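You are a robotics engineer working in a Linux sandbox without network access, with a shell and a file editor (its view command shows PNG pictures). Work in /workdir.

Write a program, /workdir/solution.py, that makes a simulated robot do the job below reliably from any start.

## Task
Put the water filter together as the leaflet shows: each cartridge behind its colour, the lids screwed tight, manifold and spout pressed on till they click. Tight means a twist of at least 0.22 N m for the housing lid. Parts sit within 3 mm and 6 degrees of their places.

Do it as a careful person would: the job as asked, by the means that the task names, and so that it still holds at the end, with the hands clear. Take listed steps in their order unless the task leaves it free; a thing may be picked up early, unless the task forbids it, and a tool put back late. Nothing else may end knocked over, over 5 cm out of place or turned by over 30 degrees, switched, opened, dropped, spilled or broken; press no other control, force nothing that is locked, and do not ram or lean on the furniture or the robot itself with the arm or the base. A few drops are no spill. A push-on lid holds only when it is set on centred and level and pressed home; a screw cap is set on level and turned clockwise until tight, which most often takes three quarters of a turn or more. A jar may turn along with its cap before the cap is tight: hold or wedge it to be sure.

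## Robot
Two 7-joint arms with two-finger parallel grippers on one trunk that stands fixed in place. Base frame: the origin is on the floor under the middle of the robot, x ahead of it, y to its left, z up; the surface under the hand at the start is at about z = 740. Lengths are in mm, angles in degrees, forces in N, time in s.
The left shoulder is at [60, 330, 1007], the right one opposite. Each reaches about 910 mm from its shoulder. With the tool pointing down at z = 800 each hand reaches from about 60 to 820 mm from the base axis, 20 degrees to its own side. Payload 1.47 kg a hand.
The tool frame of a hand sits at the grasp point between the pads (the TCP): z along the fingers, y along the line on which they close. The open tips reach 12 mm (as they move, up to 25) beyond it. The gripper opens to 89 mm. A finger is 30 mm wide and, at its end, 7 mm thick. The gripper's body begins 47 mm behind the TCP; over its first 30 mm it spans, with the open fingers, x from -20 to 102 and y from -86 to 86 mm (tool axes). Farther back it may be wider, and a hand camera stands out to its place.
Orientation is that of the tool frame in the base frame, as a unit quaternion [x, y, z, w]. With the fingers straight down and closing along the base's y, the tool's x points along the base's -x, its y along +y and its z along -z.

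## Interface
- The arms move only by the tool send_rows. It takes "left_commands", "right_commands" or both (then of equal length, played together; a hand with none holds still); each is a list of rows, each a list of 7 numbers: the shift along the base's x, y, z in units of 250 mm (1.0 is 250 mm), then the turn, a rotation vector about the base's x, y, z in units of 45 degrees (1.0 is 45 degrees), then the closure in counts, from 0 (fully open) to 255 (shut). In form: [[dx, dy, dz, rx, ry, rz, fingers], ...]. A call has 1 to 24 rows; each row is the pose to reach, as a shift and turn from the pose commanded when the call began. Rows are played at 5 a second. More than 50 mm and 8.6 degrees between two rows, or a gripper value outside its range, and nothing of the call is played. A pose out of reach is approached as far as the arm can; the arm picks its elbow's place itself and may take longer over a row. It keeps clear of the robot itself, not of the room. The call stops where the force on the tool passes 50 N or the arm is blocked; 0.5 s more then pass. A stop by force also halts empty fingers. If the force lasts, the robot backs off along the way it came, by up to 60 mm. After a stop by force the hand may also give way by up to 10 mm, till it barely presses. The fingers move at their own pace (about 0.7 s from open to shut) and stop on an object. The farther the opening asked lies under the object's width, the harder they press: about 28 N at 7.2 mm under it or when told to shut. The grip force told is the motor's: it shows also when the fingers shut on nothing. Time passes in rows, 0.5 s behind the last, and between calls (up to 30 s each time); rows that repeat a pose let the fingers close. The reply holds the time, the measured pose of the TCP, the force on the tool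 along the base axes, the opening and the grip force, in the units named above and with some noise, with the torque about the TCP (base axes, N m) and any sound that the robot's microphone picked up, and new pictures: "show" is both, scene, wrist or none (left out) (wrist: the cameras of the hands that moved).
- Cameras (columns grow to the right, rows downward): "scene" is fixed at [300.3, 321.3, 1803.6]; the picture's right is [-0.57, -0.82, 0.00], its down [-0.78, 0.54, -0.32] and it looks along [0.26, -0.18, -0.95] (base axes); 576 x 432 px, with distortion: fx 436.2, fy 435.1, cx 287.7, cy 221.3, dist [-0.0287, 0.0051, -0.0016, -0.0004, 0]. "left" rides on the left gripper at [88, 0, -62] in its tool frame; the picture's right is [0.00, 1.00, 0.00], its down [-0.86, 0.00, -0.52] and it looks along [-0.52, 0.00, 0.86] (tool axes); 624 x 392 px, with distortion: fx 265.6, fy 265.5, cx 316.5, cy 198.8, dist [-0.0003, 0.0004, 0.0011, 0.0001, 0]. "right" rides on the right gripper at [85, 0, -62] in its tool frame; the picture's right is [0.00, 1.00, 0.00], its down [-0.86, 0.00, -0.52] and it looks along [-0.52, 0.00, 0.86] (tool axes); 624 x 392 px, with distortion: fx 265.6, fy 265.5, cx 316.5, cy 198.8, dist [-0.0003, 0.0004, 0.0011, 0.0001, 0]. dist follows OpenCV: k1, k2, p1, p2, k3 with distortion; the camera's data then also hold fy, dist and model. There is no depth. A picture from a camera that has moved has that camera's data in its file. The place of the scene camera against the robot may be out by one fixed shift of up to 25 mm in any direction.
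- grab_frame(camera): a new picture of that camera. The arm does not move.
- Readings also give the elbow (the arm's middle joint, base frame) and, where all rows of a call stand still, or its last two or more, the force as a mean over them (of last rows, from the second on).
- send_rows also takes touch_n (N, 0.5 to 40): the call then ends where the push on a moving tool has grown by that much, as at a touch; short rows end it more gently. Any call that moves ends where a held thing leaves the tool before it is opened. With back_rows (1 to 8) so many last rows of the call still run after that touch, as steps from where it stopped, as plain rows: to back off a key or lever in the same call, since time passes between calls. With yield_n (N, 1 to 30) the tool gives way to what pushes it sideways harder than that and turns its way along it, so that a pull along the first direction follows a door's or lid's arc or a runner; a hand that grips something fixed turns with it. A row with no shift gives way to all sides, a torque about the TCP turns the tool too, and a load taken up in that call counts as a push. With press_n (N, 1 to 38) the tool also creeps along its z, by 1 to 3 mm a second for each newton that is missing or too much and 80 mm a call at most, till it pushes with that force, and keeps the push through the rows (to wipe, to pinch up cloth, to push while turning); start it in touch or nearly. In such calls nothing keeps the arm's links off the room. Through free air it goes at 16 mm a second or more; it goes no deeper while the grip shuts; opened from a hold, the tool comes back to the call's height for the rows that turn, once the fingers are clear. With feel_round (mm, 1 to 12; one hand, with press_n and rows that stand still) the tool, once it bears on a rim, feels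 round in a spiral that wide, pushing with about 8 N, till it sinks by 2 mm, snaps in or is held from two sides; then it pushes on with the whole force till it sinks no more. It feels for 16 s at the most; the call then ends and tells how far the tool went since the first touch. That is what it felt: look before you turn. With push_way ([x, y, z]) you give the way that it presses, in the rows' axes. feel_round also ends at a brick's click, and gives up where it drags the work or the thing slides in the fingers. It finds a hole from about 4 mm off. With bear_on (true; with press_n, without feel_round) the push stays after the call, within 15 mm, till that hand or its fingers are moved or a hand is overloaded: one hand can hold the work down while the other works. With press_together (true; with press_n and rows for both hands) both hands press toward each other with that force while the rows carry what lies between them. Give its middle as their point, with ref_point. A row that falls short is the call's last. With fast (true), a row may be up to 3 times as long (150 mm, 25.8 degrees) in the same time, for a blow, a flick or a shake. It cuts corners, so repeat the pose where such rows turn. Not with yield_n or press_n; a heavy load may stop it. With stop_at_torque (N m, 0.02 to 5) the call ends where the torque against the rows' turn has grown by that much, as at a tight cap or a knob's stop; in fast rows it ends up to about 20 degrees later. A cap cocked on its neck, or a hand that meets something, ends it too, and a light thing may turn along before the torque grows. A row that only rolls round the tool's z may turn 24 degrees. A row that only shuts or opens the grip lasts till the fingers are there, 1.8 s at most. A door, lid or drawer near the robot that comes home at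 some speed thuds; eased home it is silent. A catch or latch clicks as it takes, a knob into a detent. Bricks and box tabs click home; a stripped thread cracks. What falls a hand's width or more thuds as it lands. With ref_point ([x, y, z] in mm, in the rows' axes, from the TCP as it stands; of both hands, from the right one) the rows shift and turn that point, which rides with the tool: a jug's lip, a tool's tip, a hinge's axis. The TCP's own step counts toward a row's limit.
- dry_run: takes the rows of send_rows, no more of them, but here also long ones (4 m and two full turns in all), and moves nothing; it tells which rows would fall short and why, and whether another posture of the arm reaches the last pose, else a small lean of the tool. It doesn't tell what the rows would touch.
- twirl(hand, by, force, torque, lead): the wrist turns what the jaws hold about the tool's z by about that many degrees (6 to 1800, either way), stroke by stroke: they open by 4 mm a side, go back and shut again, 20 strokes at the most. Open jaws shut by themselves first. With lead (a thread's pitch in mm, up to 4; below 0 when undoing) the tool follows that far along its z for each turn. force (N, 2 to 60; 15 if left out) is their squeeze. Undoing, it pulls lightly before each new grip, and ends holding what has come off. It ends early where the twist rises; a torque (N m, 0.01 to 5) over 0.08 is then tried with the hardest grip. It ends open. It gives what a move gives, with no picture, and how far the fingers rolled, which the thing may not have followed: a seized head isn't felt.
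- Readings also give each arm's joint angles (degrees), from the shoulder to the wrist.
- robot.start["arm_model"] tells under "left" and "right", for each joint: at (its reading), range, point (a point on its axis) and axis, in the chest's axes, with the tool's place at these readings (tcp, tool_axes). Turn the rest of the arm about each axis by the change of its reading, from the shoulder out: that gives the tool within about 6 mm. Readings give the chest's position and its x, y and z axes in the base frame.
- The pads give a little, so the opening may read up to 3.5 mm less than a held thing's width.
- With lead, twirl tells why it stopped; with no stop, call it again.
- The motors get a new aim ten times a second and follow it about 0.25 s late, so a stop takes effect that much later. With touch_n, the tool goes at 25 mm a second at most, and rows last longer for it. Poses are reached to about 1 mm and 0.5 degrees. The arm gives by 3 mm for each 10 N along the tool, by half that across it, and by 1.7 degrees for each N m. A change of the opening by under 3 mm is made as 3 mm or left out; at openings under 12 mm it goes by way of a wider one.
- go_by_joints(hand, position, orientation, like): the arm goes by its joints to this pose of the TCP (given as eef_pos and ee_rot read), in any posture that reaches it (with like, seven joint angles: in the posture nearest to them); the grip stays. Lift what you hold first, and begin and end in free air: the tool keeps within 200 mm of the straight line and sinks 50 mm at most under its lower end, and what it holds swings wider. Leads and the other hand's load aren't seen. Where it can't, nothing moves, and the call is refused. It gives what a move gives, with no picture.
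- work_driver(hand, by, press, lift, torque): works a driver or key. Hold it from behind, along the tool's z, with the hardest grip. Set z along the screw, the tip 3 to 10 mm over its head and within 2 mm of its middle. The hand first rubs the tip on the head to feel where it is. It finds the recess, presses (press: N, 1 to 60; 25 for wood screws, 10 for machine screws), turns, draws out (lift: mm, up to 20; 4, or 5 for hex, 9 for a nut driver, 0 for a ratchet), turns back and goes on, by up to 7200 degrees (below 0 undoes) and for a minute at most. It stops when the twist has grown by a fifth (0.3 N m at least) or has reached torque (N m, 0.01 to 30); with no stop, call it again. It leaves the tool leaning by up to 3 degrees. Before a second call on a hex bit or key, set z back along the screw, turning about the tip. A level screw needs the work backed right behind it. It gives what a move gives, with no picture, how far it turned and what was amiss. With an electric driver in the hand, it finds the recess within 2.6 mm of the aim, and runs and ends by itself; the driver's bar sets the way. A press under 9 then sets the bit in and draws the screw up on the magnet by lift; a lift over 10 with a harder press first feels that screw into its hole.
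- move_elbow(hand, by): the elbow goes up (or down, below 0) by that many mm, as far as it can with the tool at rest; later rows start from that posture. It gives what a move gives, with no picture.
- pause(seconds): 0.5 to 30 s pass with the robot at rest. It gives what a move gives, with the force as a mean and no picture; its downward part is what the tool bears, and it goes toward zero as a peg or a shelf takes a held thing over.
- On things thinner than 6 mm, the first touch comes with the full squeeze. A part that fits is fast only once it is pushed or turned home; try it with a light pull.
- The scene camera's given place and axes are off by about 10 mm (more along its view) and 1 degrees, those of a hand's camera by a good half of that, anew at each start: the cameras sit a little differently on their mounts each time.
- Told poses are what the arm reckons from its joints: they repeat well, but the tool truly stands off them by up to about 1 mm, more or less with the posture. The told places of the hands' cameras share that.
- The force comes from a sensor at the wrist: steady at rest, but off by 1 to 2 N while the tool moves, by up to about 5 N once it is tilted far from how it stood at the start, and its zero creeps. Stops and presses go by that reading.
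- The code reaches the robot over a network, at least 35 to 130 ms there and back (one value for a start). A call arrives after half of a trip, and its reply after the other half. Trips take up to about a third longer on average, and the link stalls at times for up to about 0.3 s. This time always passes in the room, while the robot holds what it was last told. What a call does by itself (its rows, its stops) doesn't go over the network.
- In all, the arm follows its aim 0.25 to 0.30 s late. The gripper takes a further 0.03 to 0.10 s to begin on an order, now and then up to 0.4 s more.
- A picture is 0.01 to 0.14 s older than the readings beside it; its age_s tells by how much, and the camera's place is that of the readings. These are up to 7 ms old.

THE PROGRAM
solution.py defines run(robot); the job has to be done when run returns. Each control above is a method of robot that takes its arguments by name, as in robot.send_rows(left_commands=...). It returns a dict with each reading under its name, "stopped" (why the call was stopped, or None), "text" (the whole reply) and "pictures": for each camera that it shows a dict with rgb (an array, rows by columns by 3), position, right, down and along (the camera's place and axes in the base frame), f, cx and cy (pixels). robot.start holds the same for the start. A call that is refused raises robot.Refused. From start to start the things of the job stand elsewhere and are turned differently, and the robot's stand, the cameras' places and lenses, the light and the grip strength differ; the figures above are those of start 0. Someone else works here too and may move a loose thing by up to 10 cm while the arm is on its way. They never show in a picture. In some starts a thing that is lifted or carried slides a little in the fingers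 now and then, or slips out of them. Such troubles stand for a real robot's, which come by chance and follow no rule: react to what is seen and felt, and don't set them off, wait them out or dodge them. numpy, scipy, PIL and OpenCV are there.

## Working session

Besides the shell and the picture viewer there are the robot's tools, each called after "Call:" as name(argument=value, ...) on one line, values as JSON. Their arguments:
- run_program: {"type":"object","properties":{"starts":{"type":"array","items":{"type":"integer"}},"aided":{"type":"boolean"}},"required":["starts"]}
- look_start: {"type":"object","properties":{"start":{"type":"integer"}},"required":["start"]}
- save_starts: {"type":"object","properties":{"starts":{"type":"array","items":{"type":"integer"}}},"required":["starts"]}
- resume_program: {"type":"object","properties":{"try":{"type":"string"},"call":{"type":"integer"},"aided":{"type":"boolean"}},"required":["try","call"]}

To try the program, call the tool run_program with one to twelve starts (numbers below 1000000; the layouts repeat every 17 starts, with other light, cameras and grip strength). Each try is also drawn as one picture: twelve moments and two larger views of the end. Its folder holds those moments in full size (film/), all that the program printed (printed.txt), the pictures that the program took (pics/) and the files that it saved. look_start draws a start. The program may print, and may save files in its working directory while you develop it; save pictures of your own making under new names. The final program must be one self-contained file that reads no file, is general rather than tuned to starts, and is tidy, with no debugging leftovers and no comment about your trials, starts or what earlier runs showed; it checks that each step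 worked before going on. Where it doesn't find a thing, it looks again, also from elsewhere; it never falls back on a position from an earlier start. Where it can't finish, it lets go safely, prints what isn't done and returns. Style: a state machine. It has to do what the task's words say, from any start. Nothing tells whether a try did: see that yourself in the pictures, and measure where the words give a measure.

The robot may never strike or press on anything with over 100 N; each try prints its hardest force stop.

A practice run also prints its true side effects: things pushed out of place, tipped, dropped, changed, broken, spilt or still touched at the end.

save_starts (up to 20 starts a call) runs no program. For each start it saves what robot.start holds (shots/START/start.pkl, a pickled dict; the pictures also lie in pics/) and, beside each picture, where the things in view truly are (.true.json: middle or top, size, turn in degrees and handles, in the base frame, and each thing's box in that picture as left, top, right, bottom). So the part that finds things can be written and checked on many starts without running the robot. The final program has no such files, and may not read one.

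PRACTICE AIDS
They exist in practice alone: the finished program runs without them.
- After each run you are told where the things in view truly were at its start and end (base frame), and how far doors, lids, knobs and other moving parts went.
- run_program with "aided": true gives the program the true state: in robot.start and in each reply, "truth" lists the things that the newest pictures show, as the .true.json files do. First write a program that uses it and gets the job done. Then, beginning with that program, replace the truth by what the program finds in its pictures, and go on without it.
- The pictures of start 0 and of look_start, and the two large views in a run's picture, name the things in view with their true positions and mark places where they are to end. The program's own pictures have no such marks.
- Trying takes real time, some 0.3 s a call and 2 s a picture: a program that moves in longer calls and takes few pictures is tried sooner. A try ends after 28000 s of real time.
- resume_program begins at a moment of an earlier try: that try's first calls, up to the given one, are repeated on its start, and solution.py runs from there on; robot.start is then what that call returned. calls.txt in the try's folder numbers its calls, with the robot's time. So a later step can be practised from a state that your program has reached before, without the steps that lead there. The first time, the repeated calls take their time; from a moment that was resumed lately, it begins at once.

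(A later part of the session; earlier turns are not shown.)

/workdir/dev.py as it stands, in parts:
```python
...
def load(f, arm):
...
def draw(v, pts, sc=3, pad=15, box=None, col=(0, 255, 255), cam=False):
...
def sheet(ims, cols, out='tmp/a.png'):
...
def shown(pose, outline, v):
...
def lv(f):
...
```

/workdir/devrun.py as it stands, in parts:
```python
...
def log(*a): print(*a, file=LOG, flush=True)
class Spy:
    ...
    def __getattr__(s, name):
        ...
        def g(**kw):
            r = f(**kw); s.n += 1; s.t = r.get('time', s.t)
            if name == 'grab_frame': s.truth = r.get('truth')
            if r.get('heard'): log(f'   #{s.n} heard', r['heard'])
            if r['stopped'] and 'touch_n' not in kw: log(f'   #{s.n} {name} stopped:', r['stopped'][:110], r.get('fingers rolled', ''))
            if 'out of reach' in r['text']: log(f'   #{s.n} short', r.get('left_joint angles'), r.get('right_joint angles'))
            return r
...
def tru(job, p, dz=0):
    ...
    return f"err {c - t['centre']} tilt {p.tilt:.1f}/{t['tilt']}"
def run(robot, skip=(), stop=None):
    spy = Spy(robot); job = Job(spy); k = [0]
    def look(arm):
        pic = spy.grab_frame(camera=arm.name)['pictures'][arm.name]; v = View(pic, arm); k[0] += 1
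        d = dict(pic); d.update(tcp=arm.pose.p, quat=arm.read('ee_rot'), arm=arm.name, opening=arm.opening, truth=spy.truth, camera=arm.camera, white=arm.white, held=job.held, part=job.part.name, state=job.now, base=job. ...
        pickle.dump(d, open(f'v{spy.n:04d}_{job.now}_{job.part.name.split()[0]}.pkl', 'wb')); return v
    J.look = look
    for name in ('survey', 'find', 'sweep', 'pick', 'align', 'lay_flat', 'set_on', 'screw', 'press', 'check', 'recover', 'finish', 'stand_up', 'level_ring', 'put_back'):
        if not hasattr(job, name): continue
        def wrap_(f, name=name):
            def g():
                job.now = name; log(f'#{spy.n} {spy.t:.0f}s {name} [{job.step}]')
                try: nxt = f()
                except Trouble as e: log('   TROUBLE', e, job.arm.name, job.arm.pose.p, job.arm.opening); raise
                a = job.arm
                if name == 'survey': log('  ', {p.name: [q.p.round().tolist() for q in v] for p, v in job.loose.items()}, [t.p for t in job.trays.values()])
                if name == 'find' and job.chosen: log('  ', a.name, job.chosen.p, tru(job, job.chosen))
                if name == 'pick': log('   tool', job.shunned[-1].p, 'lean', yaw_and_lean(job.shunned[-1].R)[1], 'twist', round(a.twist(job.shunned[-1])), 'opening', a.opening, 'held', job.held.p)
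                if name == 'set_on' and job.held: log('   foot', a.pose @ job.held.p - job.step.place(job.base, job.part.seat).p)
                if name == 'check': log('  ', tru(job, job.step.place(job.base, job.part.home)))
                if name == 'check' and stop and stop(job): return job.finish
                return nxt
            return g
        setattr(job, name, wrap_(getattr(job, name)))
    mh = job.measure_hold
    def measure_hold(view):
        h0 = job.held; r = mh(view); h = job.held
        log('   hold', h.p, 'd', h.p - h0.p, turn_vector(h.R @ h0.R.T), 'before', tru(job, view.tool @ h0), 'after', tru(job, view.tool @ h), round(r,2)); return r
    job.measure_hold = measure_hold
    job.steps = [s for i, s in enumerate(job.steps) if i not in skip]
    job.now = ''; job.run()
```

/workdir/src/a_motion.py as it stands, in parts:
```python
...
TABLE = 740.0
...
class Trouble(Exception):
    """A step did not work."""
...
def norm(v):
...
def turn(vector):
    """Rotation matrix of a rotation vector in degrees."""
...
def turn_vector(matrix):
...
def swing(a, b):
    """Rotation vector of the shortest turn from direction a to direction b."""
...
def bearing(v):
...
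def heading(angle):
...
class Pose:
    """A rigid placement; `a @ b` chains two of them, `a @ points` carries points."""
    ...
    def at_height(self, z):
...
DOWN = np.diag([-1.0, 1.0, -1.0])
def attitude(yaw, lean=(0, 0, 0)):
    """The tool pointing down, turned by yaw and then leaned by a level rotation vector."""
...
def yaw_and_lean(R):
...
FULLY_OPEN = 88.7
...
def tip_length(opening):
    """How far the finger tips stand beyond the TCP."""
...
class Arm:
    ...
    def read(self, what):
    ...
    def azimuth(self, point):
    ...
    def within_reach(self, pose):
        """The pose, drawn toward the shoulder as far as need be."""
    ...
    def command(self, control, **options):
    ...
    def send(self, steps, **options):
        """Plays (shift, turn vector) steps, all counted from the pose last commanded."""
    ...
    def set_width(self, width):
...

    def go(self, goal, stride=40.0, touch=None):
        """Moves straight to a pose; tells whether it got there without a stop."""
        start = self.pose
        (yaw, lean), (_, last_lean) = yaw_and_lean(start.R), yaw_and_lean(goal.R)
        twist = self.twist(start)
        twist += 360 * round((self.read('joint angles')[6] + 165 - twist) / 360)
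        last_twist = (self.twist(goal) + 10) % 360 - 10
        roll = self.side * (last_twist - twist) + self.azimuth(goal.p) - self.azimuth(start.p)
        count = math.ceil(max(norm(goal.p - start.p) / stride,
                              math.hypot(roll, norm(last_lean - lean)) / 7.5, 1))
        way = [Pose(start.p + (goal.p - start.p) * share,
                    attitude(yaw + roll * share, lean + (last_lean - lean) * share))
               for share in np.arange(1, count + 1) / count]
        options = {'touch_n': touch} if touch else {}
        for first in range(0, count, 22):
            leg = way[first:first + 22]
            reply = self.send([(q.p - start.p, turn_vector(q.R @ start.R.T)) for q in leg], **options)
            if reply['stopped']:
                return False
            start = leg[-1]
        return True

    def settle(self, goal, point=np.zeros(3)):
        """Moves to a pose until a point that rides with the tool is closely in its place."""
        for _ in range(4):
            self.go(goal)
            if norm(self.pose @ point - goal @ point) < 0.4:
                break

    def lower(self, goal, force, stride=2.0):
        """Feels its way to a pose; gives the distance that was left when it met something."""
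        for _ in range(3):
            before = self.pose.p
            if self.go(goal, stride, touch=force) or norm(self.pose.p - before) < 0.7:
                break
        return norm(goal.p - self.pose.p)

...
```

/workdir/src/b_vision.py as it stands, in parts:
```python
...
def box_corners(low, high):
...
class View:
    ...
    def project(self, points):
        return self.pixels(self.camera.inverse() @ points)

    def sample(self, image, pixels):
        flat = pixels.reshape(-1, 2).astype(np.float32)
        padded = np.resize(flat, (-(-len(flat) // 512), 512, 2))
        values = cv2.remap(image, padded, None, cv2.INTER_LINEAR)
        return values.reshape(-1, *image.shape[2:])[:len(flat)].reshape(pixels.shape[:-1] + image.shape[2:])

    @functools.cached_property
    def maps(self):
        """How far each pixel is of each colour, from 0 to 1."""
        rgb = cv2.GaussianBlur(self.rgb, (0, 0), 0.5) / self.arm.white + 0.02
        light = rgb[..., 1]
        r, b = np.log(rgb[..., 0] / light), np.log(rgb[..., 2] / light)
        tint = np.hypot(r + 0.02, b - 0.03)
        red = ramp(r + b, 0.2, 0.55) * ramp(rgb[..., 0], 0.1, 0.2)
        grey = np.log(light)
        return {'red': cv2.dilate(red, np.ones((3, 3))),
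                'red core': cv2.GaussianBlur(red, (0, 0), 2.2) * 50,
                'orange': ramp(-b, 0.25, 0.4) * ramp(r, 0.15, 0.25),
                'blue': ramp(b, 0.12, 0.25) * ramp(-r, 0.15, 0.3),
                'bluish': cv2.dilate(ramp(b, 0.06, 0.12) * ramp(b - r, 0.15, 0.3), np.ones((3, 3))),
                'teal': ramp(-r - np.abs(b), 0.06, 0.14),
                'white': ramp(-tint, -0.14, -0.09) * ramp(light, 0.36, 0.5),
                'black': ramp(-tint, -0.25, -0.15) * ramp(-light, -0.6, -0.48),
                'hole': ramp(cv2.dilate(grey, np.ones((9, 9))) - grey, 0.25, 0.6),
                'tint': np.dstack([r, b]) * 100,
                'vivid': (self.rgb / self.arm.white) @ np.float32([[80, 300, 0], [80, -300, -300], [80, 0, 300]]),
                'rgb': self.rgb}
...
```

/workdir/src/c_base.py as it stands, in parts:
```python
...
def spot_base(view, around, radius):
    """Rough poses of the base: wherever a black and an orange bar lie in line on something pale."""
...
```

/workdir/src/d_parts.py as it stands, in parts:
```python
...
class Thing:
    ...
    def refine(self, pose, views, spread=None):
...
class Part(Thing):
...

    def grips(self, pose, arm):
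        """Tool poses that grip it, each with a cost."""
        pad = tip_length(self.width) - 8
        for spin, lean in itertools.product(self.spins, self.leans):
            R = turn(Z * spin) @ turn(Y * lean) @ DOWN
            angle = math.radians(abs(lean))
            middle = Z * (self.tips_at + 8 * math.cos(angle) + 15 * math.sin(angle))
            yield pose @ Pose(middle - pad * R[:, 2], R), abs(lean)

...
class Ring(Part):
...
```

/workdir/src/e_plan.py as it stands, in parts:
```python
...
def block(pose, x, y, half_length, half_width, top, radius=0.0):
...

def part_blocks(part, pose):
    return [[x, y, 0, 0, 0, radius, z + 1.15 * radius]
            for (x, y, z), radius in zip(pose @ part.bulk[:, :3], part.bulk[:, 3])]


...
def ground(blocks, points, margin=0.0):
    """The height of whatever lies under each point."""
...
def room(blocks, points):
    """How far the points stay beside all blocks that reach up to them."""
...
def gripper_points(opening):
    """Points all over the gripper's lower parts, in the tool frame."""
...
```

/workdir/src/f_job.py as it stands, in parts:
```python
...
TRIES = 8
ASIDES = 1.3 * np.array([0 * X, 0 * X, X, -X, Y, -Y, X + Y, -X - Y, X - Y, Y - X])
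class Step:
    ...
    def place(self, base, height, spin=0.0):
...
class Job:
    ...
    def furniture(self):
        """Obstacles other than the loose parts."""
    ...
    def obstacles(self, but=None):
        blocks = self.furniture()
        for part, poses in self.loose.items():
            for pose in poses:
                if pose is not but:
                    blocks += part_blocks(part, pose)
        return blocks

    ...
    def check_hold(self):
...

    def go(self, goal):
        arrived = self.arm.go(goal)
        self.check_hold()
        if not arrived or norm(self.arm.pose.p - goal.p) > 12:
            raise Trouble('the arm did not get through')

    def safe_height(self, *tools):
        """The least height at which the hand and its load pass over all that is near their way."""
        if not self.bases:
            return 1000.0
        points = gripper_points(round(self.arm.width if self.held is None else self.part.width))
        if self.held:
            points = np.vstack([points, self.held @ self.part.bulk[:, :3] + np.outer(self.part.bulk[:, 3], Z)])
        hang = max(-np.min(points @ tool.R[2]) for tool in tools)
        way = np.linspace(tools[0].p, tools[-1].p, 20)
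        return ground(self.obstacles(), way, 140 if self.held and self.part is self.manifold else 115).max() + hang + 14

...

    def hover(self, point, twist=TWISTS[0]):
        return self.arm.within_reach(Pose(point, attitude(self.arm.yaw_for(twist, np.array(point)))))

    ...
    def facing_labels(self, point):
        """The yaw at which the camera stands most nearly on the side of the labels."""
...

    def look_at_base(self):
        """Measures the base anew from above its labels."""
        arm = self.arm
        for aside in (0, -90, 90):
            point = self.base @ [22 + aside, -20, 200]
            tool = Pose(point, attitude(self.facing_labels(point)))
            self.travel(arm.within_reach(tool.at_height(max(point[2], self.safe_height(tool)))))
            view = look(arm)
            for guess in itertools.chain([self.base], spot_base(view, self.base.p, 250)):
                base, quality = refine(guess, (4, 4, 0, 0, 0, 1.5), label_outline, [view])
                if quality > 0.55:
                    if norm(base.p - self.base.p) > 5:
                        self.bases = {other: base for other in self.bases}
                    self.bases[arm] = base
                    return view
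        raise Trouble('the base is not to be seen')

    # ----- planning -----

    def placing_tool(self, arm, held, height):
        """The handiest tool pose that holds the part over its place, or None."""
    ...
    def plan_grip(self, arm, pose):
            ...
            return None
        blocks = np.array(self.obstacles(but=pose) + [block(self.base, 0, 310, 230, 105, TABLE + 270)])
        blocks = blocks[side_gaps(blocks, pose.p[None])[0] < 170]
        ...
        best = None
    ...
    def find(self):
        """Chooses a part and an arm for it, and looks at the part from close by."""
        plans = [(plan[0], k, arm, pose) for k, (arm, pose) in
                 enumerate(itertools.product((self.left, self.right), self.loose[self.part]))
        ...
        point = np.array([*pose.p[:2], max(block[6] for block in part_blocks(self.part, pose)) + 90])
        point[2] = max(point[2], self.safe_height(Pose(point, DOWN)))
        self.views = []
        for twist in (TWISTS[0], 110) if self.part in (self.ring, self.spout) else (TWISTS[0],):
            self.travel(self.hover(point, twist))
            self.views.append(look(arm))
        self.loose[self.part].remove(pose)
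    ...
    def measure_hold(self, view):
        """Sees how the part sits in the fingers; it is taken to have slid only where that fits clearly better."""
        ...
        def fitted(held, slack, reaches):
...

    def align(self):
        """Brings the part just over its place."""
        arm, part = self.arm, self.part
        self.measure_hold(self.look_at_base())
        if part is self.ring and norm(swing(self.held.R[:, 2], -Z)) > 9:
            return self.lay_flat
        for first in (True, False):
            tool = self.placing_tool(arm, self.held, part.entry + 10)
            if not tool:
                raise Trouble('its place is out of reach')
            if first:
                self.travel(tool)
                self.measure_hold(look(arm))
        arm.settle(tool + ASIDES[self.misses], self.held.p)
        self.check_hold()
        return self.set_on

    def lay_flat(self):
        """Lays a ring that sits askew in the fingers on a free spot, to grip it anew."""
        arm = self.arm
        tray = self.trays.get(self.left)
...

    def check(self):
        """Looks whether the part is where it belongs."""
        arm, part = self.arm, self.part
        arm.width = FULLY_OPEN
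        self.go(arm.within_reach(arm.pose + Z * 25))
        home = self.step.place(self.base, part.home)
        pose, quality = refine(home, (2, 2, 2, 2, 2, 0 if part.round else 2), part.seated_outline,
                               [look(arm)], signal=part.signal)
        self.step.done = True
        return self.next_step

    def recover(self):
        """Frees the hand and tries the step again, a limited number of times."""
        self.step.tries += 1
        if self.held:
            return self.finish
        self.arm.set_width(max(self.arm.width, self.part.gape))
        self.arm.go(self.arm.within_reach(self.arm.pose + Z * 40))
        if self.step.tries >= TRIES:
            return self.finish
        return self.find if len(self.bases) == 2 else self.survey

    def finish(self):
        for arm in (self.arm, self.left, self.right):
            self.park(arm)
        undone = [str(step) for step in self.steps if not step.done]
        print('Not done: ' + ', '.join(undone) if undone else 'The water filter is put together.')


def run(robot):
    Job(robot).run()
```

```bash
cd /workdir && python - <<'E'
p='src/a_motion.py'; s=open(p).read()
a=s.index("    def go(self, goal, stride=40.0"); b=s.index("    def settle(")
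s=s[:a]+'''    def way_to(self, goal, stride):
        """Poses in a straight line from here to a goal, with the wrist rolling the way it has room."""
        start = self.pose
        (yaw, lean), (_, last_lean) = yaw_and_lean(start.R), yaw_and_lean(goal.R)
        twist = self.twist(start)
        twist += 360 * round((self.read('joint angles')[6] + 165 - twist) / 360)
        last_twist = (self.twist(goal) + 10) % 360 - 10
        roll = self.side * (last_twist - twist) + self.azimuth(goal.p) - self.azimuth(start.p)
        count = math.ceil(max(norm(goal.p - start.p) / stride,
                              math.hypot(roll, norm(last_lean - lean)) / 7.5, 1))
        return [Pose(start.p + (goal.p - start.p) * share,
                     attitude(yaw + roll * share, lean + (last_lean - lean) * share))
                for share in np.arange(count + 1) / count]

    def follow(self, way, **options):
        """Moves through poses, the first being the present one; tells whether nothing stopped it."""
        for first in range(0, len(way) - 1, 22):
            start, *leg = way[first:first + 23]
            steps = [(pose.p - start.p, turn_vector(pose.R @ start.R.T)) for pose in leg]
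            if self.send(steps, **options)['stopped']:
                return False
        return True

    def go(self, goal, stride=40.0, **options):
        return self.follow(self.way_to(goal, stride), **options)

    def raise_elbow(self):
        """Keeps the elbow from creeping round the arm, which would run the shoulder into its stop."""
        if abs(self.read('joint angles')[2]) > 35:
            self.command('move_elbow', hand=self.name, by=250)

'''+s[b:]
s=s.replace("self.go(goal, stride, touch=force)","self.go(goal, stride, touch_n=force)")
open(p,'w').write(s)

p='src/e_plan.py'; s=open(p).read()
s=s.replace('''def part_blocks(''','''def leaflet_blocks(base):
    """The room behind the base that is left to the leaflet, which leans back on its stand."""
    return [block(base, 0, front + 100, 250, 100, TABLE + top)
            for front, top in ((175, 60), (195, 130), (220, 200), (245, 270))]


def part_blocks(''')
open(p,'w').write(s)

p='src/f_job.py'; s=open(p).read()
s=s.replace("        blocks = self.furniture()\n        for part, poses","        blocks = self.furniture() + leaflet_blocks(self.base)\n        for part, poses")
s=s.replace("np.array(self.obstacles(but=pose) + [block(self.base, 0, 310, 230, 105, TABLE + 270)])","np.array(self.obstacles(but=pose))")
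a=s.index("    def safe_height("); b=s.index("    def hover(")
s=s[:a]+'''    def hand_points(self):
        """Points all over the hand and what it holds, in the tool frame."""
        if not self.held:
            return gripper_points(round(self.arm.width))
        return np.vstack([gripper_points(round(self.part.width)), self.held @ self.part.skin])

    def clear_heights(self, tools):
        """For each tool pose, the least height at which the hand and its load are over all that is near."""
        if not self.bases:
            return np.full(len(tools), 1000.0)
        blocks, points = self.obstacles(), self.hand_points()
        margin, gap = (22, 14) if self.held else (35, 25)
        return np.array([tool.p[2] + gap + np.max(ground(blocks, tool @ points, margin) - (tool @ points)[:, 2])
                         for tool in tools])

    def travel(self, goal):
        """Goes to a pose over whatever stands in the way; a load is carried no higher than need be."""
        arm, stride = self.arm, 30 if self.held else 40
        arm.raise_elbow()
        line = [arm.within_reach(tool) for tool in arm.way_to(goal, stride)]
        heights = self.clear_heights(line)
        if self.held:
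            heights = np.maximum(heights, min(line[0].p[2], goal.p[2]))
        else:
            heights = np.maximum(heights.max(), [tool.p[2] for tool in line])
        heights = np.minimum(np.maximum.accumulate(heights), np.maximum.accumulate(heights[::-1])[::-1])
        way = [arm.pose]

        def add(tool):
            count = math.ceil(max(norm(tool.p - way[-1].p) / 45, 1))
            way.extend(Pose(p, tool.R) for p in np.linspace(way[-1].p, tool.p, count + 1)[1:])

        for k, (tool, next_tool) in enumerate(itertools.pairwise(line)):
            height = max(heights[k], heights[k + 1]) if self.held else heights[k]
            if abs(height - way[-1].p[2]) > 8 and (self.held or k == 0):
                add(arm.within_reach(tool.at_height(height)))
                add(way[-1])
            add(arm.within_reach(next_tool.at_height(height if self.held else heights[k + 1])))
        if norm(way[-1].p - goal.p) > 8:
            add(way[-1])
        add(goal)
        self.arrive(arm.follow(way), goal)
        arm.raise_elbow()

'''+s[b:]
s=s.replace('''    def go(self, goal):
        arrived = self.arm.go(goal)
        self.check_hold()
        if not arrived or norm(self.arm.pose.p - goal.p) > 12:
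            raise Trouble('the arm did not get through')
''','''    def arrive(self, unstopped, goal):
        self.check_hold()
        if not unstopped or norm(self.arm.pose.p - goal.p) > 12:
            raise Trouble('the arm did not get through')

    def go(self, goal):
        self.arrive(self.arm.go(goal), goal)
''')
a=s.index("    def look_at_base("); b=s.index("    # ----- planning")
s=s[:a]+'''    def over(self, tool):
        """A pose raised, if need be, till the hand is clear of everything."""
        return self.arm.within_reach(tool.at_height(max(tool.p[2], *self.clear_heights([tool]))))

    def note_base(self, view):
        """Measures the base anew by its labels; tells whether they were seen."""
        for spotted in (False, True):
            for guess in spot_base(view, self.base.p, 250) if spotted else [self.base]:
                base, quality = refine(guess, (4, 4, 0, 0, 0, 1), label_outline, [view])
                if quality > 0.6:
                    if norm(base.p - self.base.p) > 5:
                        self.bases = dict.fromkeys(self.bases, base)
                    self.bases[self.arm] = base
                    return True
        return False

    def look_at_base(self):
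        """Takes a picture in which the base is measured: from here, or else from over its labels."""
        for aside in (None, 0, -90, 90):
            if aside is not None:
                point = self.base @ [22 + aside, -20, 200]
                self.travel(self.over(Pose(point, attitude(self.facing_labels(point)))))
            view = look(self.arm)
            if self.note_base(view):
                return view
        raise Trouble('the base is not to be seen')

'''+s[b:]
s=s.replace("""        point[2] = max(point[2], self.safe_height(Pose(point, DOWN)))
""","").replace("            self.travel(self.hover(point, twist))\n","            self.travel(self.over(self.hover(point, twist)))\n")
s=s.replace("""        plans = [(plan[0], k, arm, pose) for""","""        plans = [(plan[0] + 0.05 * norm(pose.p - arm.shoulder), k, arm, pose) for""")
a=s.index("    def align("); b=s.index("    def lay_flat(")
s=s[:a]+'''    def align(self):
        """Brings the part just over its place, by a picture that shows both."""
        arm, part = self.arm, self.part
        if part is self.ring:
            self.measure_hold(look(arm))
            if norm(swing(self.held.R[:, 2], -Z)) > 12:
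                return self.lay_flat
        for looks in range(4):
            tool = self.placing_tool(arm, self.held, part.entry + 14)
            if not tool:
                raise Trouble('its place is out of reach')
            if looks and norm(tool.p - arm.pose.p) < 4:
                break
            self.travel(tool)
            self.measure_hold(self.look_at_base())
        arm.settle(tool + ASIDES[self.misses] + Z * -4, self.held.p)
        self.check_hold()
        return self.set_on

'''+s[b:]
a=s.index("    def check(self)"); b=s.index("    def recover(")
s=s[:a]+'''    def check(self):
        """Looks from both sides whether the part is where it belongs."""
        arm, part = self.arm, self.part
        arm.width = FULLY_OPEN
        point = self.step.place(self.base, part.home + part.height + 55).p
        tool = Pose(point, attitude(self.facing_labels(point)))
        views = []
        for shift in ([-70, 0, 0], [0, 70, 0], [0, -70, 0]) if part is self.ring else ([0, 50, 0], [0, -50, 0]):
            self.travel(self.over(tool @ Pose(shift)))
            views.append(look(arm))
        self.note_base(views[-1])
        home = self.step.place(self.base, part.home)
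        guesses = [home]
        if part is self.ring:
            guesses += [Pose(home.p + Z * 10, turn(21 * heading(angle))) for angle in range(0, 360, 45)] + [home + Z * 17]
        pose, quality = max((refine(guess, (2, 2, 2, 2, 2, 0 if part.round else 2), part.seated_outline, views,
                                    signal=part.signal) for guess in guesses), key=lambda fitted: fitted[1])
        self.chosen, self.quality = pose, quality
        if quality < 0.35:
            raise Trouble('it is not in its place')
        if part is self.ring and pose.p[2] > home.p[2] + 3.5:
            return self.level_ring
        self.step.done = True
        return self.next_step

    def level_ring(self):
        """Levers a ring that hangs on the neck level by pressing its high side down and outward."""
        arm, ring = self.arm, self.chosen
        self.step.tries += 0.5
        if self.step.tries >= TRIES:
            raise Trouble('it does not go down')
        axis = self.step.place(self.base, NECK_TOP).p
        high = bearing(-ring.R[:, 2]) if ring.tilt > 6 else bearing(axis - ring.p)
        tools = [Pose(axis + Z * tip_length(41), attitude(high + angle)) for angle in (90, -90)]
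        tool = min(tools, key=lambda tool: abs(arm.twist(tool) - 120))
        arm.set_width(41)
        self.travel(tool + Z * 28)
        arm.settle(tool + Z * 11)
        arm.lower(tool, 2, 1)
        arm.set_width(48)
        self.go(tool + Z * 28)
        return self.check

'''+s[b:]
open(p,'w').write(s)

p='src/d_parts.py'; s=open(p).read()
s=s.replace('''    def grips(self, pose, arm):
        """Tool poses that grip it, each with a cost."""
''','''    @functools.cached_property
    def skin(self):
        """Points all over it."""
        ways = np.vstack([np.eye(3), -np.eye(3), box_corners([-1] * 3, [1] * 3) / math.sqrt(3)])
        return (self.bulk[:, None, :3] + self.bulk[:, None, 3:] * ways).reshape(-1, 3)

    @property
    def height(self):
        return self.skin[:, 2].max()

    def grips(self, pose, arm):
        """Tool poses that grip it, each with a cost."""
''')
open(p,'w').write(s)

p='devrun.py'; s=open(p).read()
s=s.replace("""                if name == 'check': log('  ', tru(job, job.step.place(job.base, job.part.home)))""","""                if name == 'check': log('   q', round(job.quality, 2), 'off', job.chosen.p - job.step.place(job.base, job.part.home).p, tru(job, job.chosen), 'high', round(bearing(-job.chosen.R[:, 2]) - job.grip_side) % 360)
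                if name == 'align' and job.held: job.grip_side = bearing(a.pose.p - a.pose @ job.held.p)""")
s=s.replace("""log('   TROUBLE', e, job.arm.name, job.arm.pose.p, job.arm.opening); raise""","""log('   TROUBLE', e, job.arm.name, job.arm.pose.p, job.arm.opening); raise""")
s=s.replace("""job.now = name; log(""","""job.now = name; save(job, spy.n); log(""")
s=s.replace("def run(robot, skip","""def save(job, n):
    arms = {a.name: (a.camera, a.white, a.width) for a in (job.left, job.right)}
    pickle.dump(dict(arms=arms, arm=job.arm.name, parked=[a.name for a in job.parked], bases={a.name: b for a, b in job.bases.items()}, trays={a.name: b for a, b in job.trays.items()},
        loose={p.name: v for p, v in job.loose.items()}, held=job.held, chosen=job.chosen, done=[s.done for s in job.steps], step=job.steps.index(job.step) if job.step in job.steps else 0, now=job.now,
        readings={k: v for k, v in job.left.readings.items() if k.startswith(('left_', 'right_'))}), open(f'j{n:04d}_{job.now}.pk', 'wb'))
def restore(job, f, readings=False):
    d = pickle.load(open(f, 'rb')); A = {'left': job.left, 'right': job.right}
    for n, (c, w, wd) in d['arms'].items(): A[n].camera, A[n].white, A[n].width = c, w, wd
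    job.arm = A[d['arm']]; job.parked = {A[n] for n in d['parked']}; job.bases = {A[n]: b for n, b in d['bases'].items()}; job.trays = {A[n]: b for n, b in d['trays'].items()}
    for p in job.loose: job.loose[p] = d['loose'][p.name]
    job.held, job.chosen = d['held'], d['chosen']
    for s, x in zip(job.steps, d['done']): s.done = x
    job.step = job.steps[d['step']]
    if readings: job.left.readings.update(d['readings'])
    return d['now']
def run(robot, resume=None, state=None, skip""")
s=s.replace("    job.now = ''; job.run()","""    job.now = ''; job.grip_side = 0
    if resume:
        now = restore(job, resume); first = [getattr(job, state or now)]; sv = job.survey; job.survey = lambda: (first.pop() if first else sv)()
    job.run()""")
s=s.replace("""            if 'out of reach' in r['text']""","""            for h in ('left', 'right'):
                j = r.get(h + '_joint angles')
                if j is not None and abs(j[2]) > 70 and s.n > s.quiet: s.quiet = s.n + 30; log(f'   #{s.n} posture', h, j)
            if 'out of reach' in r['text']""").replace("s.t = 0\n","s.t = 0; s.quiet = 0\n")
open(p,'w').write(s)
E
cat > solution.py <<'E'
import sys; sys.path.insert(0, '/workdir')
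import devrun
def run(robot): devrun.run(robot)
E
python -c "import devrun"
```

```text
(no output)
```

Call:
run_program(starts=[0,1,2,3], aided=true)

```text
start 0: the program ran to its end; ended at 587 s after 382 calls; force stops 0; side effects: none; picture: runs/024_start0/film.png
truly, at the start (base frame, mm): water filter base middle [575.0, 155.0, 817.0], turned -92.0 degrees; sediment cartridge middle [714.0, 459.0, 796.0], turned 179.0 degrees; sealing ring middle [535.0, 516.0, 753.0], turned -47.0 degrees; carbon cartridge middle [695.0, 377.0, 796.0], turned -90.0 degrees; sealing ring middle [491.0, 352.0, 754.0], turned 102.0 degrees; mineral cartridge middle [698.0, 625.0, 790.0], turned -11.0 degrees; sealing ring middle [600.0, 359.0, 753.0], turned -48.0 degrees; housing lid middle [560.0, -77.0, 772.0], turned -90.0 degrees; housing lid middle [560.0, -160.0, 772.0], turned -90.0 degrees; housing lid middle [560.0, -243.0, 772.0], turned -90.0 degrees; pipe manifold middle [650.0, -160.0, 767.0], turned -90.0 degrees; swivel spout middle [725.0, -156.0, 795.0], turned -180.0 degrees; filter lid tray middle [635.0, -160.0, 758.0], turned -90.0 degrees; water filter leaflet middle [892.0, 156.0, 873.0], turned -90.0 degrees
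truly, at the end (base frame, mm): water filter base middle [575.0, 155.0, 817.0], turned -92.0 degrees; sediment cartridge middle [587.0, 259.0, 820.0], turned 157.0 degrees; sealing ring middle [535.0, 516.0, 753.0], turned -47.0 degrees; carbon cartridge middle [585.0, 173.0, 820.0], turned -122.0 degrees; sealing ring middle [588.0, 260.0, 837.0], turned 83.0 degrees; mineral cartridge middle [582.0, 90.0, 820.0], turned -63.0 degrees; sealing ring middle [600.0, 359.0, 753.0], turned -48.0 degrees; housing lid middle [560.0, -77.0, 772.0], turned -90.0 degrees; housing lid middle [560.0, -160.0, 772.0], turned -90.0 degrees; housing lid middle [560.0, -243.0, 772.0], turned -90.0 degrees; pipe manifold middle [650.0, -160.0, 767.0], turned -90.0 degrees; swivel spout middle [725.0, -156.0, 795.0], turned -180.0 degrees; cartridge tray middle [635.0, 460.0, 748.0], turned -90.0 degrees
sealing ring on housing 1: it does not go down
Not done: sealing ring on housing 1, sealing ring on housing 2, sealing ring on housing 3, lid on housing 1, lid on housing 2, lid on housing 3, manifold, spout

start 1: the program ran to its end; ended at 458 s after 319 calls; force stops 0; side effects: none; picture: runs/024_start1/film.png
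truly, at the start (base frame, mm): water filter base middle [570.0, -1.0, 817.0], turned -82.0 degrees; sediment cartridge middle [645.0, 310.0, 796.0], turned -90.0 degrees; sealing ring middle [442.0, 142.0, 742.0], turned 10.0 degrees; carbon cartridge middle [645.0, 227.0, 796.0], turned -90.0 degrees; sealing ring middle [714.0, 402.0, 758.0], turned -147.0 degrees; mineral cartridge middle [645.0, 393.0, 796.0], turned -90.0 degrees; sealing ring middle [617.0, 479.0, 742.0], turned 15.0 degrees; housing lid middle [483.0, -229.0, 772.0], turned -88.0 degrees; housing lid middle [486.0, -312.0, 772.0], turned -88.0 degrees; housing lid middle [489.0, -395.0, 772.0], turned -88.0 degrees; pipe manifold middle [576.0, -308.0, 767.0], turned -88.0 degrees; swivel spout middle [650.0, -302.0, 795.0], turned -178.0 degrees; filter lid tray middle [561.0, -309.0, 758.0], turned -88.0 degrees
truly, at the end (base frame, mm): water filter base middle [570.0, -1.0, 817.0], turned -82.0 degrees; sediment cartridge middle [564.0, 105.0, 820.0], turned -112.0 degrees; sealing ring middle [564.0, 105.0, 837.0], turned 12.0 degrees; carbon cartridge middle [576.0, 21.0, 820.0], turned -111.0 degrees; sealing ring middle [566.0, 101.0, 852.0], turned 142.0 degrees; mineral cartridge middle [588.0, -65.0, 820.0], turned -132.0 degrees; sealing ring middle [563.0, 104.0, 842.0], turned -19.0 degrees; housing lid middle [483.0, -229.0, 772.0], turned -88.0 degrees; housing lid middle [486.0, -312.0, 772.0], turned -88.0 degrees; housing lid middle [489.0, -395.0, 772.0], turned -88.0 degrees; pipe manifold middle [576.0, -308.0, 767.0], turned -88.0 degrees; swivel spout middle [650.0, -302.0, 795.0], turned -178.0 degrees; filter lid tray middle [561.0, -309.0, 758.0], turned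 -88.0 degrees
sealing ring on housing 1: it is not in its place
sealing ring on housing 1: it is not in its place
sealing ring on housing 1: it is not in its place
sealing ring on housing 1: it is not where it was seen
sealing ring on housing 1: it is not where it was seen
sealing ring on housing 1: it is not where it was seen
sealing ring on housing 1: it is not where it was seen
sealing ring on housing 1: it is not where it was seen
Not done: sealing ring on housing 1, sealing ring on housing 2, sealing ring on housing 3, lid on housing 1, lid on housing 2, lid on housing 3, manifold, spout

start 2: the program ran to its end; ended at 138 s after 93 calls; force stops 0; side effects: wf carbon is still touched; picture: runs/024_start2/film.png
truly, at the start (base frame, mm): water filter base middle [499.0, 55.0, 817.0], turned -91.0 degrees; sediment cartridge middle [595.0, 360.0, 796.0], turned -90.0 degrees; sealing ring middle [660.0, 496.0, 753.0], turned -169.0 degrees; carbon cartridge middle [605.0, 295.0, 796.0], turned 25.0 degrees; sealing ring middle [393.0, 414.0, 755.0], turned -104.0 degrees; mineral cartridge middle [595.0, 443.0, 796.0], turned -90.0 degrees; sealing ring middle [630.0, 213.0, 753.0], turned 170.0 degrees; housing lid middle [460.0, -177.0, 772.0], turned -90.0 degrees; housing lid middle [460.0, -260.0, 772.0], turned -90.0 degrees; housing lid middle [474.0, -354.0, 772.0], turned 149.0 degrees; pipe manifold middle [550.0, -260.0, 767.0], turned -90.0 degrees; swivel spout middle [625.0, -256.0, 795.0], turned -180.0 degrees; filter lid tray middle [535.0, -260.0, 758.0], turned -90.0 degrees; cartridge tray middle [535.0, 360.0, 748.0], turned -90.0 degrees; water filter leaflet middle [798.0, 73.0, 873.0], turned -87.0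 degrees
truly, at the end (base frame, mm): water filter base middle [499.0, 55.0, 817.0], turned -91.0 degrees; sediment cartridge middle [511.0, 159.0, 820.0], turned -143.0 degrees; sealing ring middle [660.0, 496.0, 753.0], turned -169.0 degrees; carbon cartridge middle [329.0, 499.0, 1017.0], turned 87.0 degrees; sealing ring middle [393.0, 414.0, 755.0], turned -104.0 degrees; mineral cartridge middle [595.0, 443.0, 796.0], turned -90.0 degrees; sealing ring middle [630.0, 213.0, 753.0], turned 170.0 degrees; housing lid middle [460.0, -177.0, 772.0], turned -90.0 degrees; housing lid middle [460.0, -260.0, 772.0], turned -90.0 degrees; housing lid middle [474.0, -354.0, 772.0], turned 149.0 degrees; pipe manifold middle [550.0, -260.0, 767.0], turned -90.0 degrees; swivel spout middle [625.0, -256.0, 795.0], turned -180.0 degrees; cartridge tray middle [535.0, 360.0, 748.0], turned -90.0 degrees
white cartridge on housing 1: it is not where it was seen
black cartridge on housing 2: it does not go down
Not done: black cartridge on housing 2, orange cartridge on housing 3, sealing ring on housing 1, sealing ring on housing 2, sealing ring on housing 3, lid on housing 1, lid on housing 2, lid on housing 3, manifold, spout

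start 3: the program ran to its end; ended at 505 s after 342 calls; force stops 0; side effects: none; picture: runs/024_start3/film.png
truly, at the start (base frame, mm): water filter base middle [572.0, 159.0, 817.0], turned -94.0 degrees; sediment cartridge middle [632.0, 481.0, 796.0], turned -70.0 degrees; sealing ring middle [636.0, 635.0, 742.0], turned 162.0 degrees; carbon cartridge middle [628.0, 365.0, 796.0], turned 31.0 degrees; sealing ring middle [763.0, 517.0, 742.0], turned -46.0 degrees; mineral cartridge middle [645.0, 543.0, 796.0], turned -90.0 degrees; sealing ring middle [501.0, 584.0, 758.0], turned -178.0 degrees; housing lid middle [489.0, -89.0, 772.0], turned 84.0 degrees; housing lid middle [507.0, -166.0, 772.0], turned -89.0 degrees; housing lid middle [508.0, -249.0, 772.0], turned -89.0 degrees; pipe manifold middle [597.0, -164.0, 767.0], turned -89.0 degrees; swivel spout middle [672.0, -159.0, 795.0], turned -179.0 degrees; cartridge tray middle [585.0, 460.0, 748.0], turned -90.0 degrees; filter lid tray middle [582.0, -165.0, 758.0], turned -89.0 degrees
truly, at the end (base frame, mm): water filter base middle [572.0, 159.0, 817.0], turned -94.0 degrees; sediment cartridge middle [588.0, 265.0, 820.0], turned -95.0 degrees; sealing ring middle [588.0, 263.0, 837.0], turned 126.0 degrees; carbon cartridge middle [582.0, 178.0, 820.0], turned 7.0 degrees; sealing ring middle [587.0, 262.0, 842.0], turned 176.0 degrees; mineral cartridge middle [575.0, 94.0, 820.0], turned -144.0 degrees; sealing ring middle [589.0, 264.0, 852.0], turned 115.0 degrees; housing lid middle [489.0, -89.0, 772.0], turned 84.0 degrees; housing lid middle [507.0, -166.0, 772.0], turned -89.0 degrees; housing lid middle [508.0, -249.0, 772.0], turned -89.0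 degrees; pipe manifold middle [597.0, -164.0, 767.0], turned -89.0 degrees; swivel spout middle [672.0, -159.0, 795.0], turned -179.0 degrees; cartridge tray middle [585.0, 460.0, 748.0], turned -90.0 degrees
sealing ring on housing 1: it is not in its place
sealing ring on housing 1: it is not in its place
sealing ring on housing 1: it is not in its place
sealing ring on housing 1: it is nowhere to be seen
sealing ring on housing 1: it is nowhere to be seen
sealing ring on housing 1: it is nowhere to be seen
sealing ring on housing 1: it is nowhere to be seen
sealing ring on housing 1: it is nowhere to be seen
Not done: sealing ring on housing 1, sealing ring on housing 2, sealing ring on housing 3, lid on housing 1, lid on housing 2, lid on housing 3, manifold, spout
```

```bash
cd /workdir
grep -h -A1 "check \[" runs/024_start*/log.txt | grep -v '^--' | paste - - | cut -c1-160 | awk 'NR<=8 || NR>19'; tail -14 runs/024_start2/log.txt | cut -c1-170
```

```text
#63 103s check [white cartridge on housing 1]	   q 0.69 off [ 0.1 -0.2 -0.3] err [ 0.5  0.4 -0.3] tilt 0.2/0 high 212
#89 138s check [black cartridge on housing 2]	   q 0.64 off [ 0.4 -0.7 -0.1] err [ 0.   1.  -0.1] tilt 0.4/0 high 56
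#117 179s check [orange cartridge on housing 3]	   q 0.79 off [-0.4 -0.5  0.7] err [-1.  -0.1  0.7] tilt 0.5/0 high 33
#150 223s check [sealing ring on housing 1]	   q 0.51 off [-0.1 -0.5 12.8] err [-0.1 -0.2  4.3] tilt 19.9/18 high 103
#166 244s check [sealing ring on housing 1]	   q 0.46 off [-0.6 -1.  12.7] err [-0.5 -0.4  4.2] tilt 20.3/18 high 108
#182 268s check [sealing ring on housing 1]	   q 0.46 off [-0.6 -1.2 12.9] err [-0.4 -0.5  4.4] tilt 20.3/18 high 108
#195 291s check [sealing ring on housing 1]	   q 0.42 off [ 0.  -0.2  8.2] err [-0.8 -0.8  8.7] tilt 20.0/0 high 109
#211 316s check [sealing ring on housing 1]	   q 0.45 off [ 0.  -0.6  8.9] err [-0.9 -1.1  9.4] tilt 20.0/0 high 107
#65 105s check [white cartridge on housing 1]	   q 0.76 off [ 0.5 -0.1 -0. ] err [ 0.3  0.  -0. ] tilt 0.3/0 high 353
#91 138s check [black cartridge on housing 2]	   q 0.74 off [0.1 0.3 0.2] err [ 0.4 -0.7  0.2] tilt 0.6/0 high 255
#114 171s check [orange cartridge on housing 3]	   q 0.9 off [-0.1 -0.6  0.4] err [0.2 0.2 0.4] tilt 0.2/0 high 334
#145 211s check [sealing ring on housing 1]	   q 0.38 off [ 1.  -1.2 13.1] err [0.  0.1 2.6] tilt 20.7/23 high 174
#163 235s check [sealing ring on housing 1]	   #164 short [37.7, 19.6, -15.3, 103.1, 6.3, 57.9, 24.2] [16.9, -40.3, -34.0, 127.7, -21.2, 87.5, -97.3]
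#201 289s check [sealing ring on housing 1]	   TROUBLE it is not in its place left [575.5  33.4 909.5] 88.9
#238 336s check [sealing ring on housing 1]	   TROUBLE it is not in its place left [574.7  33.7 909.2] 88.5
#67 100s check [white cartridge on housing 1]	   q 0.83 off [ 0.3  0.5 -0.5] err [ 1.4  0.5 -0.5] tilt 0.5/0 high 71
#60 99s check [white cartridge on housing 1]	   q 0.86 off [ 0.4 -0.3  0.9] err [-1.1 -0.9  0.9] tilt 0.2/0 high 46
#85 129s check [black cartridge on housing 2]	   q 0.58 off [-0.1 -0.8  0.5] err [-1.1 -0.4  0.5] tilt 0.3/0 high 64
#108 162s check [orange cartridge on housing 3]	   q 0.76 off [ 0.  -0.7  0.7] err [-0.6 -0.5  0.7] tilt 0.1/0 high 82
#139 202s check [sealing ring on housing 1]	   TROUBLE it is not in its place left [615.7 197.3 908.6] 88.8
#179 257s check [sealing ring on housing 1]	   TROUBLE it is not in its place left [614.8 197.1 909.3] 88.8
#214 301s check [sealing ring on housing 1]	   TROUBLE it is not in its place left [614.7 197.7 909.7] 88.8
   foot [ 0.5 -0.6 -1.4]
#67 100s check [white cartridge on housing 1]
   q 0.83 off [ 0.3  0.5 -0.5] err [ 1.4  0.5 -0.5] tilt 0.5/0 high 71
#71 103s find [black cartridge on housing 2]
   left [605.6 295.6 740. ] err [ 0.6  0.6 -6. ] tilt 0.0/0
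#73 105s pick [black cartridge on housing 2]
   tool [605.9 295.6 848.8] lean [ 0. -0.  0.] twist 34 opening 36.5 held [ -0.5   0.  108.9]
#80 113s align [black cartridge on housing 2]
   hold [ -0.    0.1 102.6] d [ 0.4  0.1 -6.3] [-0.   0.3  0. ] before err [ 1.1  0.8 -6.1] tilt 0.2/1 after err [0.9 0.9 0.2] tilt 0.1/1 0.59
   hold [  0.    0.1 102.5] d [ 0.1 -0.  -0.1] [-0.  -0.1  0. ] before err [ 0.7  0.2 -0.2] tilt 0.2/1 after err [ 0.6  0.2 -0.1] tilt 0.1/1 0.69
#88 122s set_on [black cartridge on housing 2]
   TROUBLE it does not go down left [509.1  74.8 877. ] 36.5
#91 130s recover [black cartridge on housing 2]
#91 130s finish [black cartridge on housing 2]
```

```bash
cd /workdir && cat > t3.py <<'E'
from dev import *
ims=[]
for s in (0,1):
  for f in sorted(glob.glob(f'runs/024_start{s}/v0*_check_sealing.pkl'))[:3]:
    v=lv(f); r=Ring(); home=v.base@Pose([v.x,7,97.5])
    uv=v.project(home.p).astype(int); uv=np.clip(uv,70,[550,330])
    ims.append(draw(v,shown(home,r.outline,v)[::2],sc=3,box=(uv[0]-70,uv[1]-70,uv[0]+70,uv[1]+60)))
sheet(ims,3)
E
python t3.py
```

```text
(no output)
```

View /workdir/tmp/a.png

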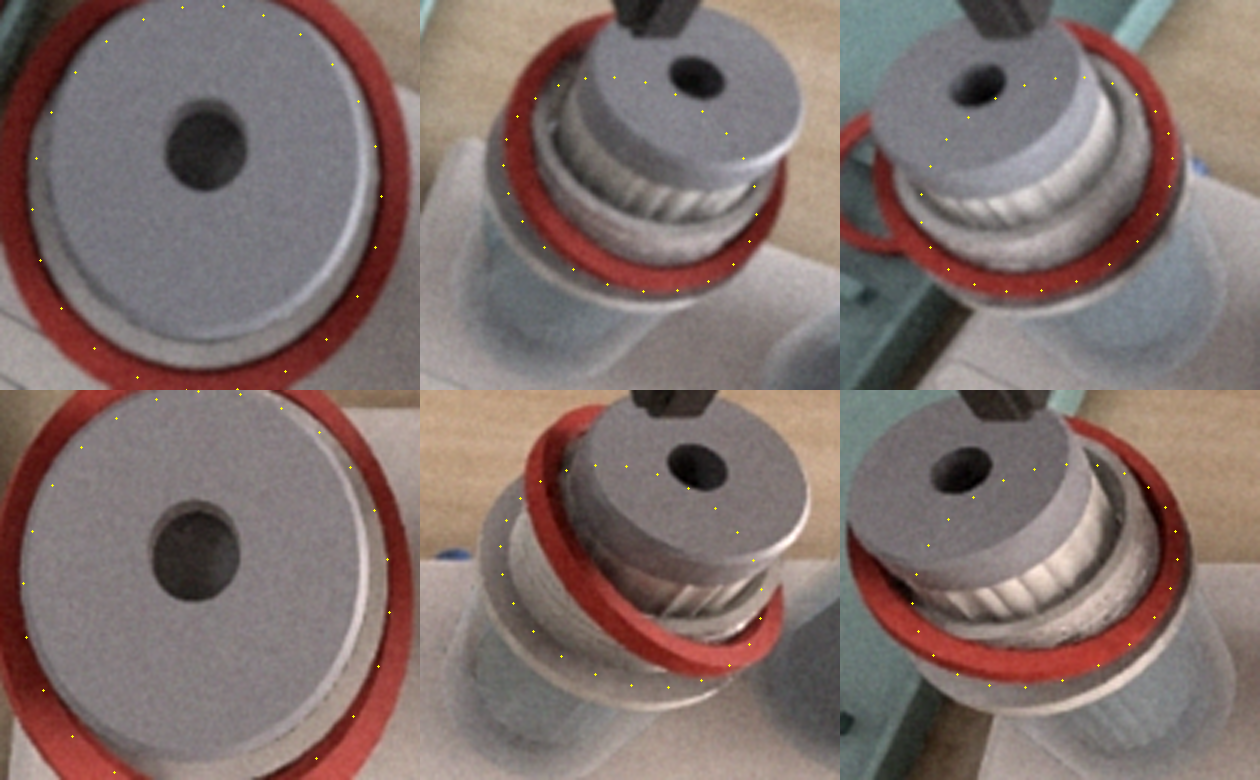

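```bash
cd /workdir && sed -n 2p runs/024_start2/log.txt | rev | cut -c1-90 | rev; f1=$(ls runs/024_start1/v*_align_sealing.pkl | sed -n 2p); f2=$(ls runs/022_start8/v*_align_sealing.pkl | sed -n 2p); f3=$(ls runs/024_start2/v*_survey_white.pkl | tail -2); python show.py tmp/b.png 4 2 $f1:200,40,430,200:r $f2:200,40,430,200:r; python show.py tmp/c.png 1.47 2 $(for f in $f3; do echo $f::r; done); python show.py tmp/a.png 1 1 tmp/b.png tmp/c.png
```

```text
bash: rev: command not found
bash: rev: command not found
```

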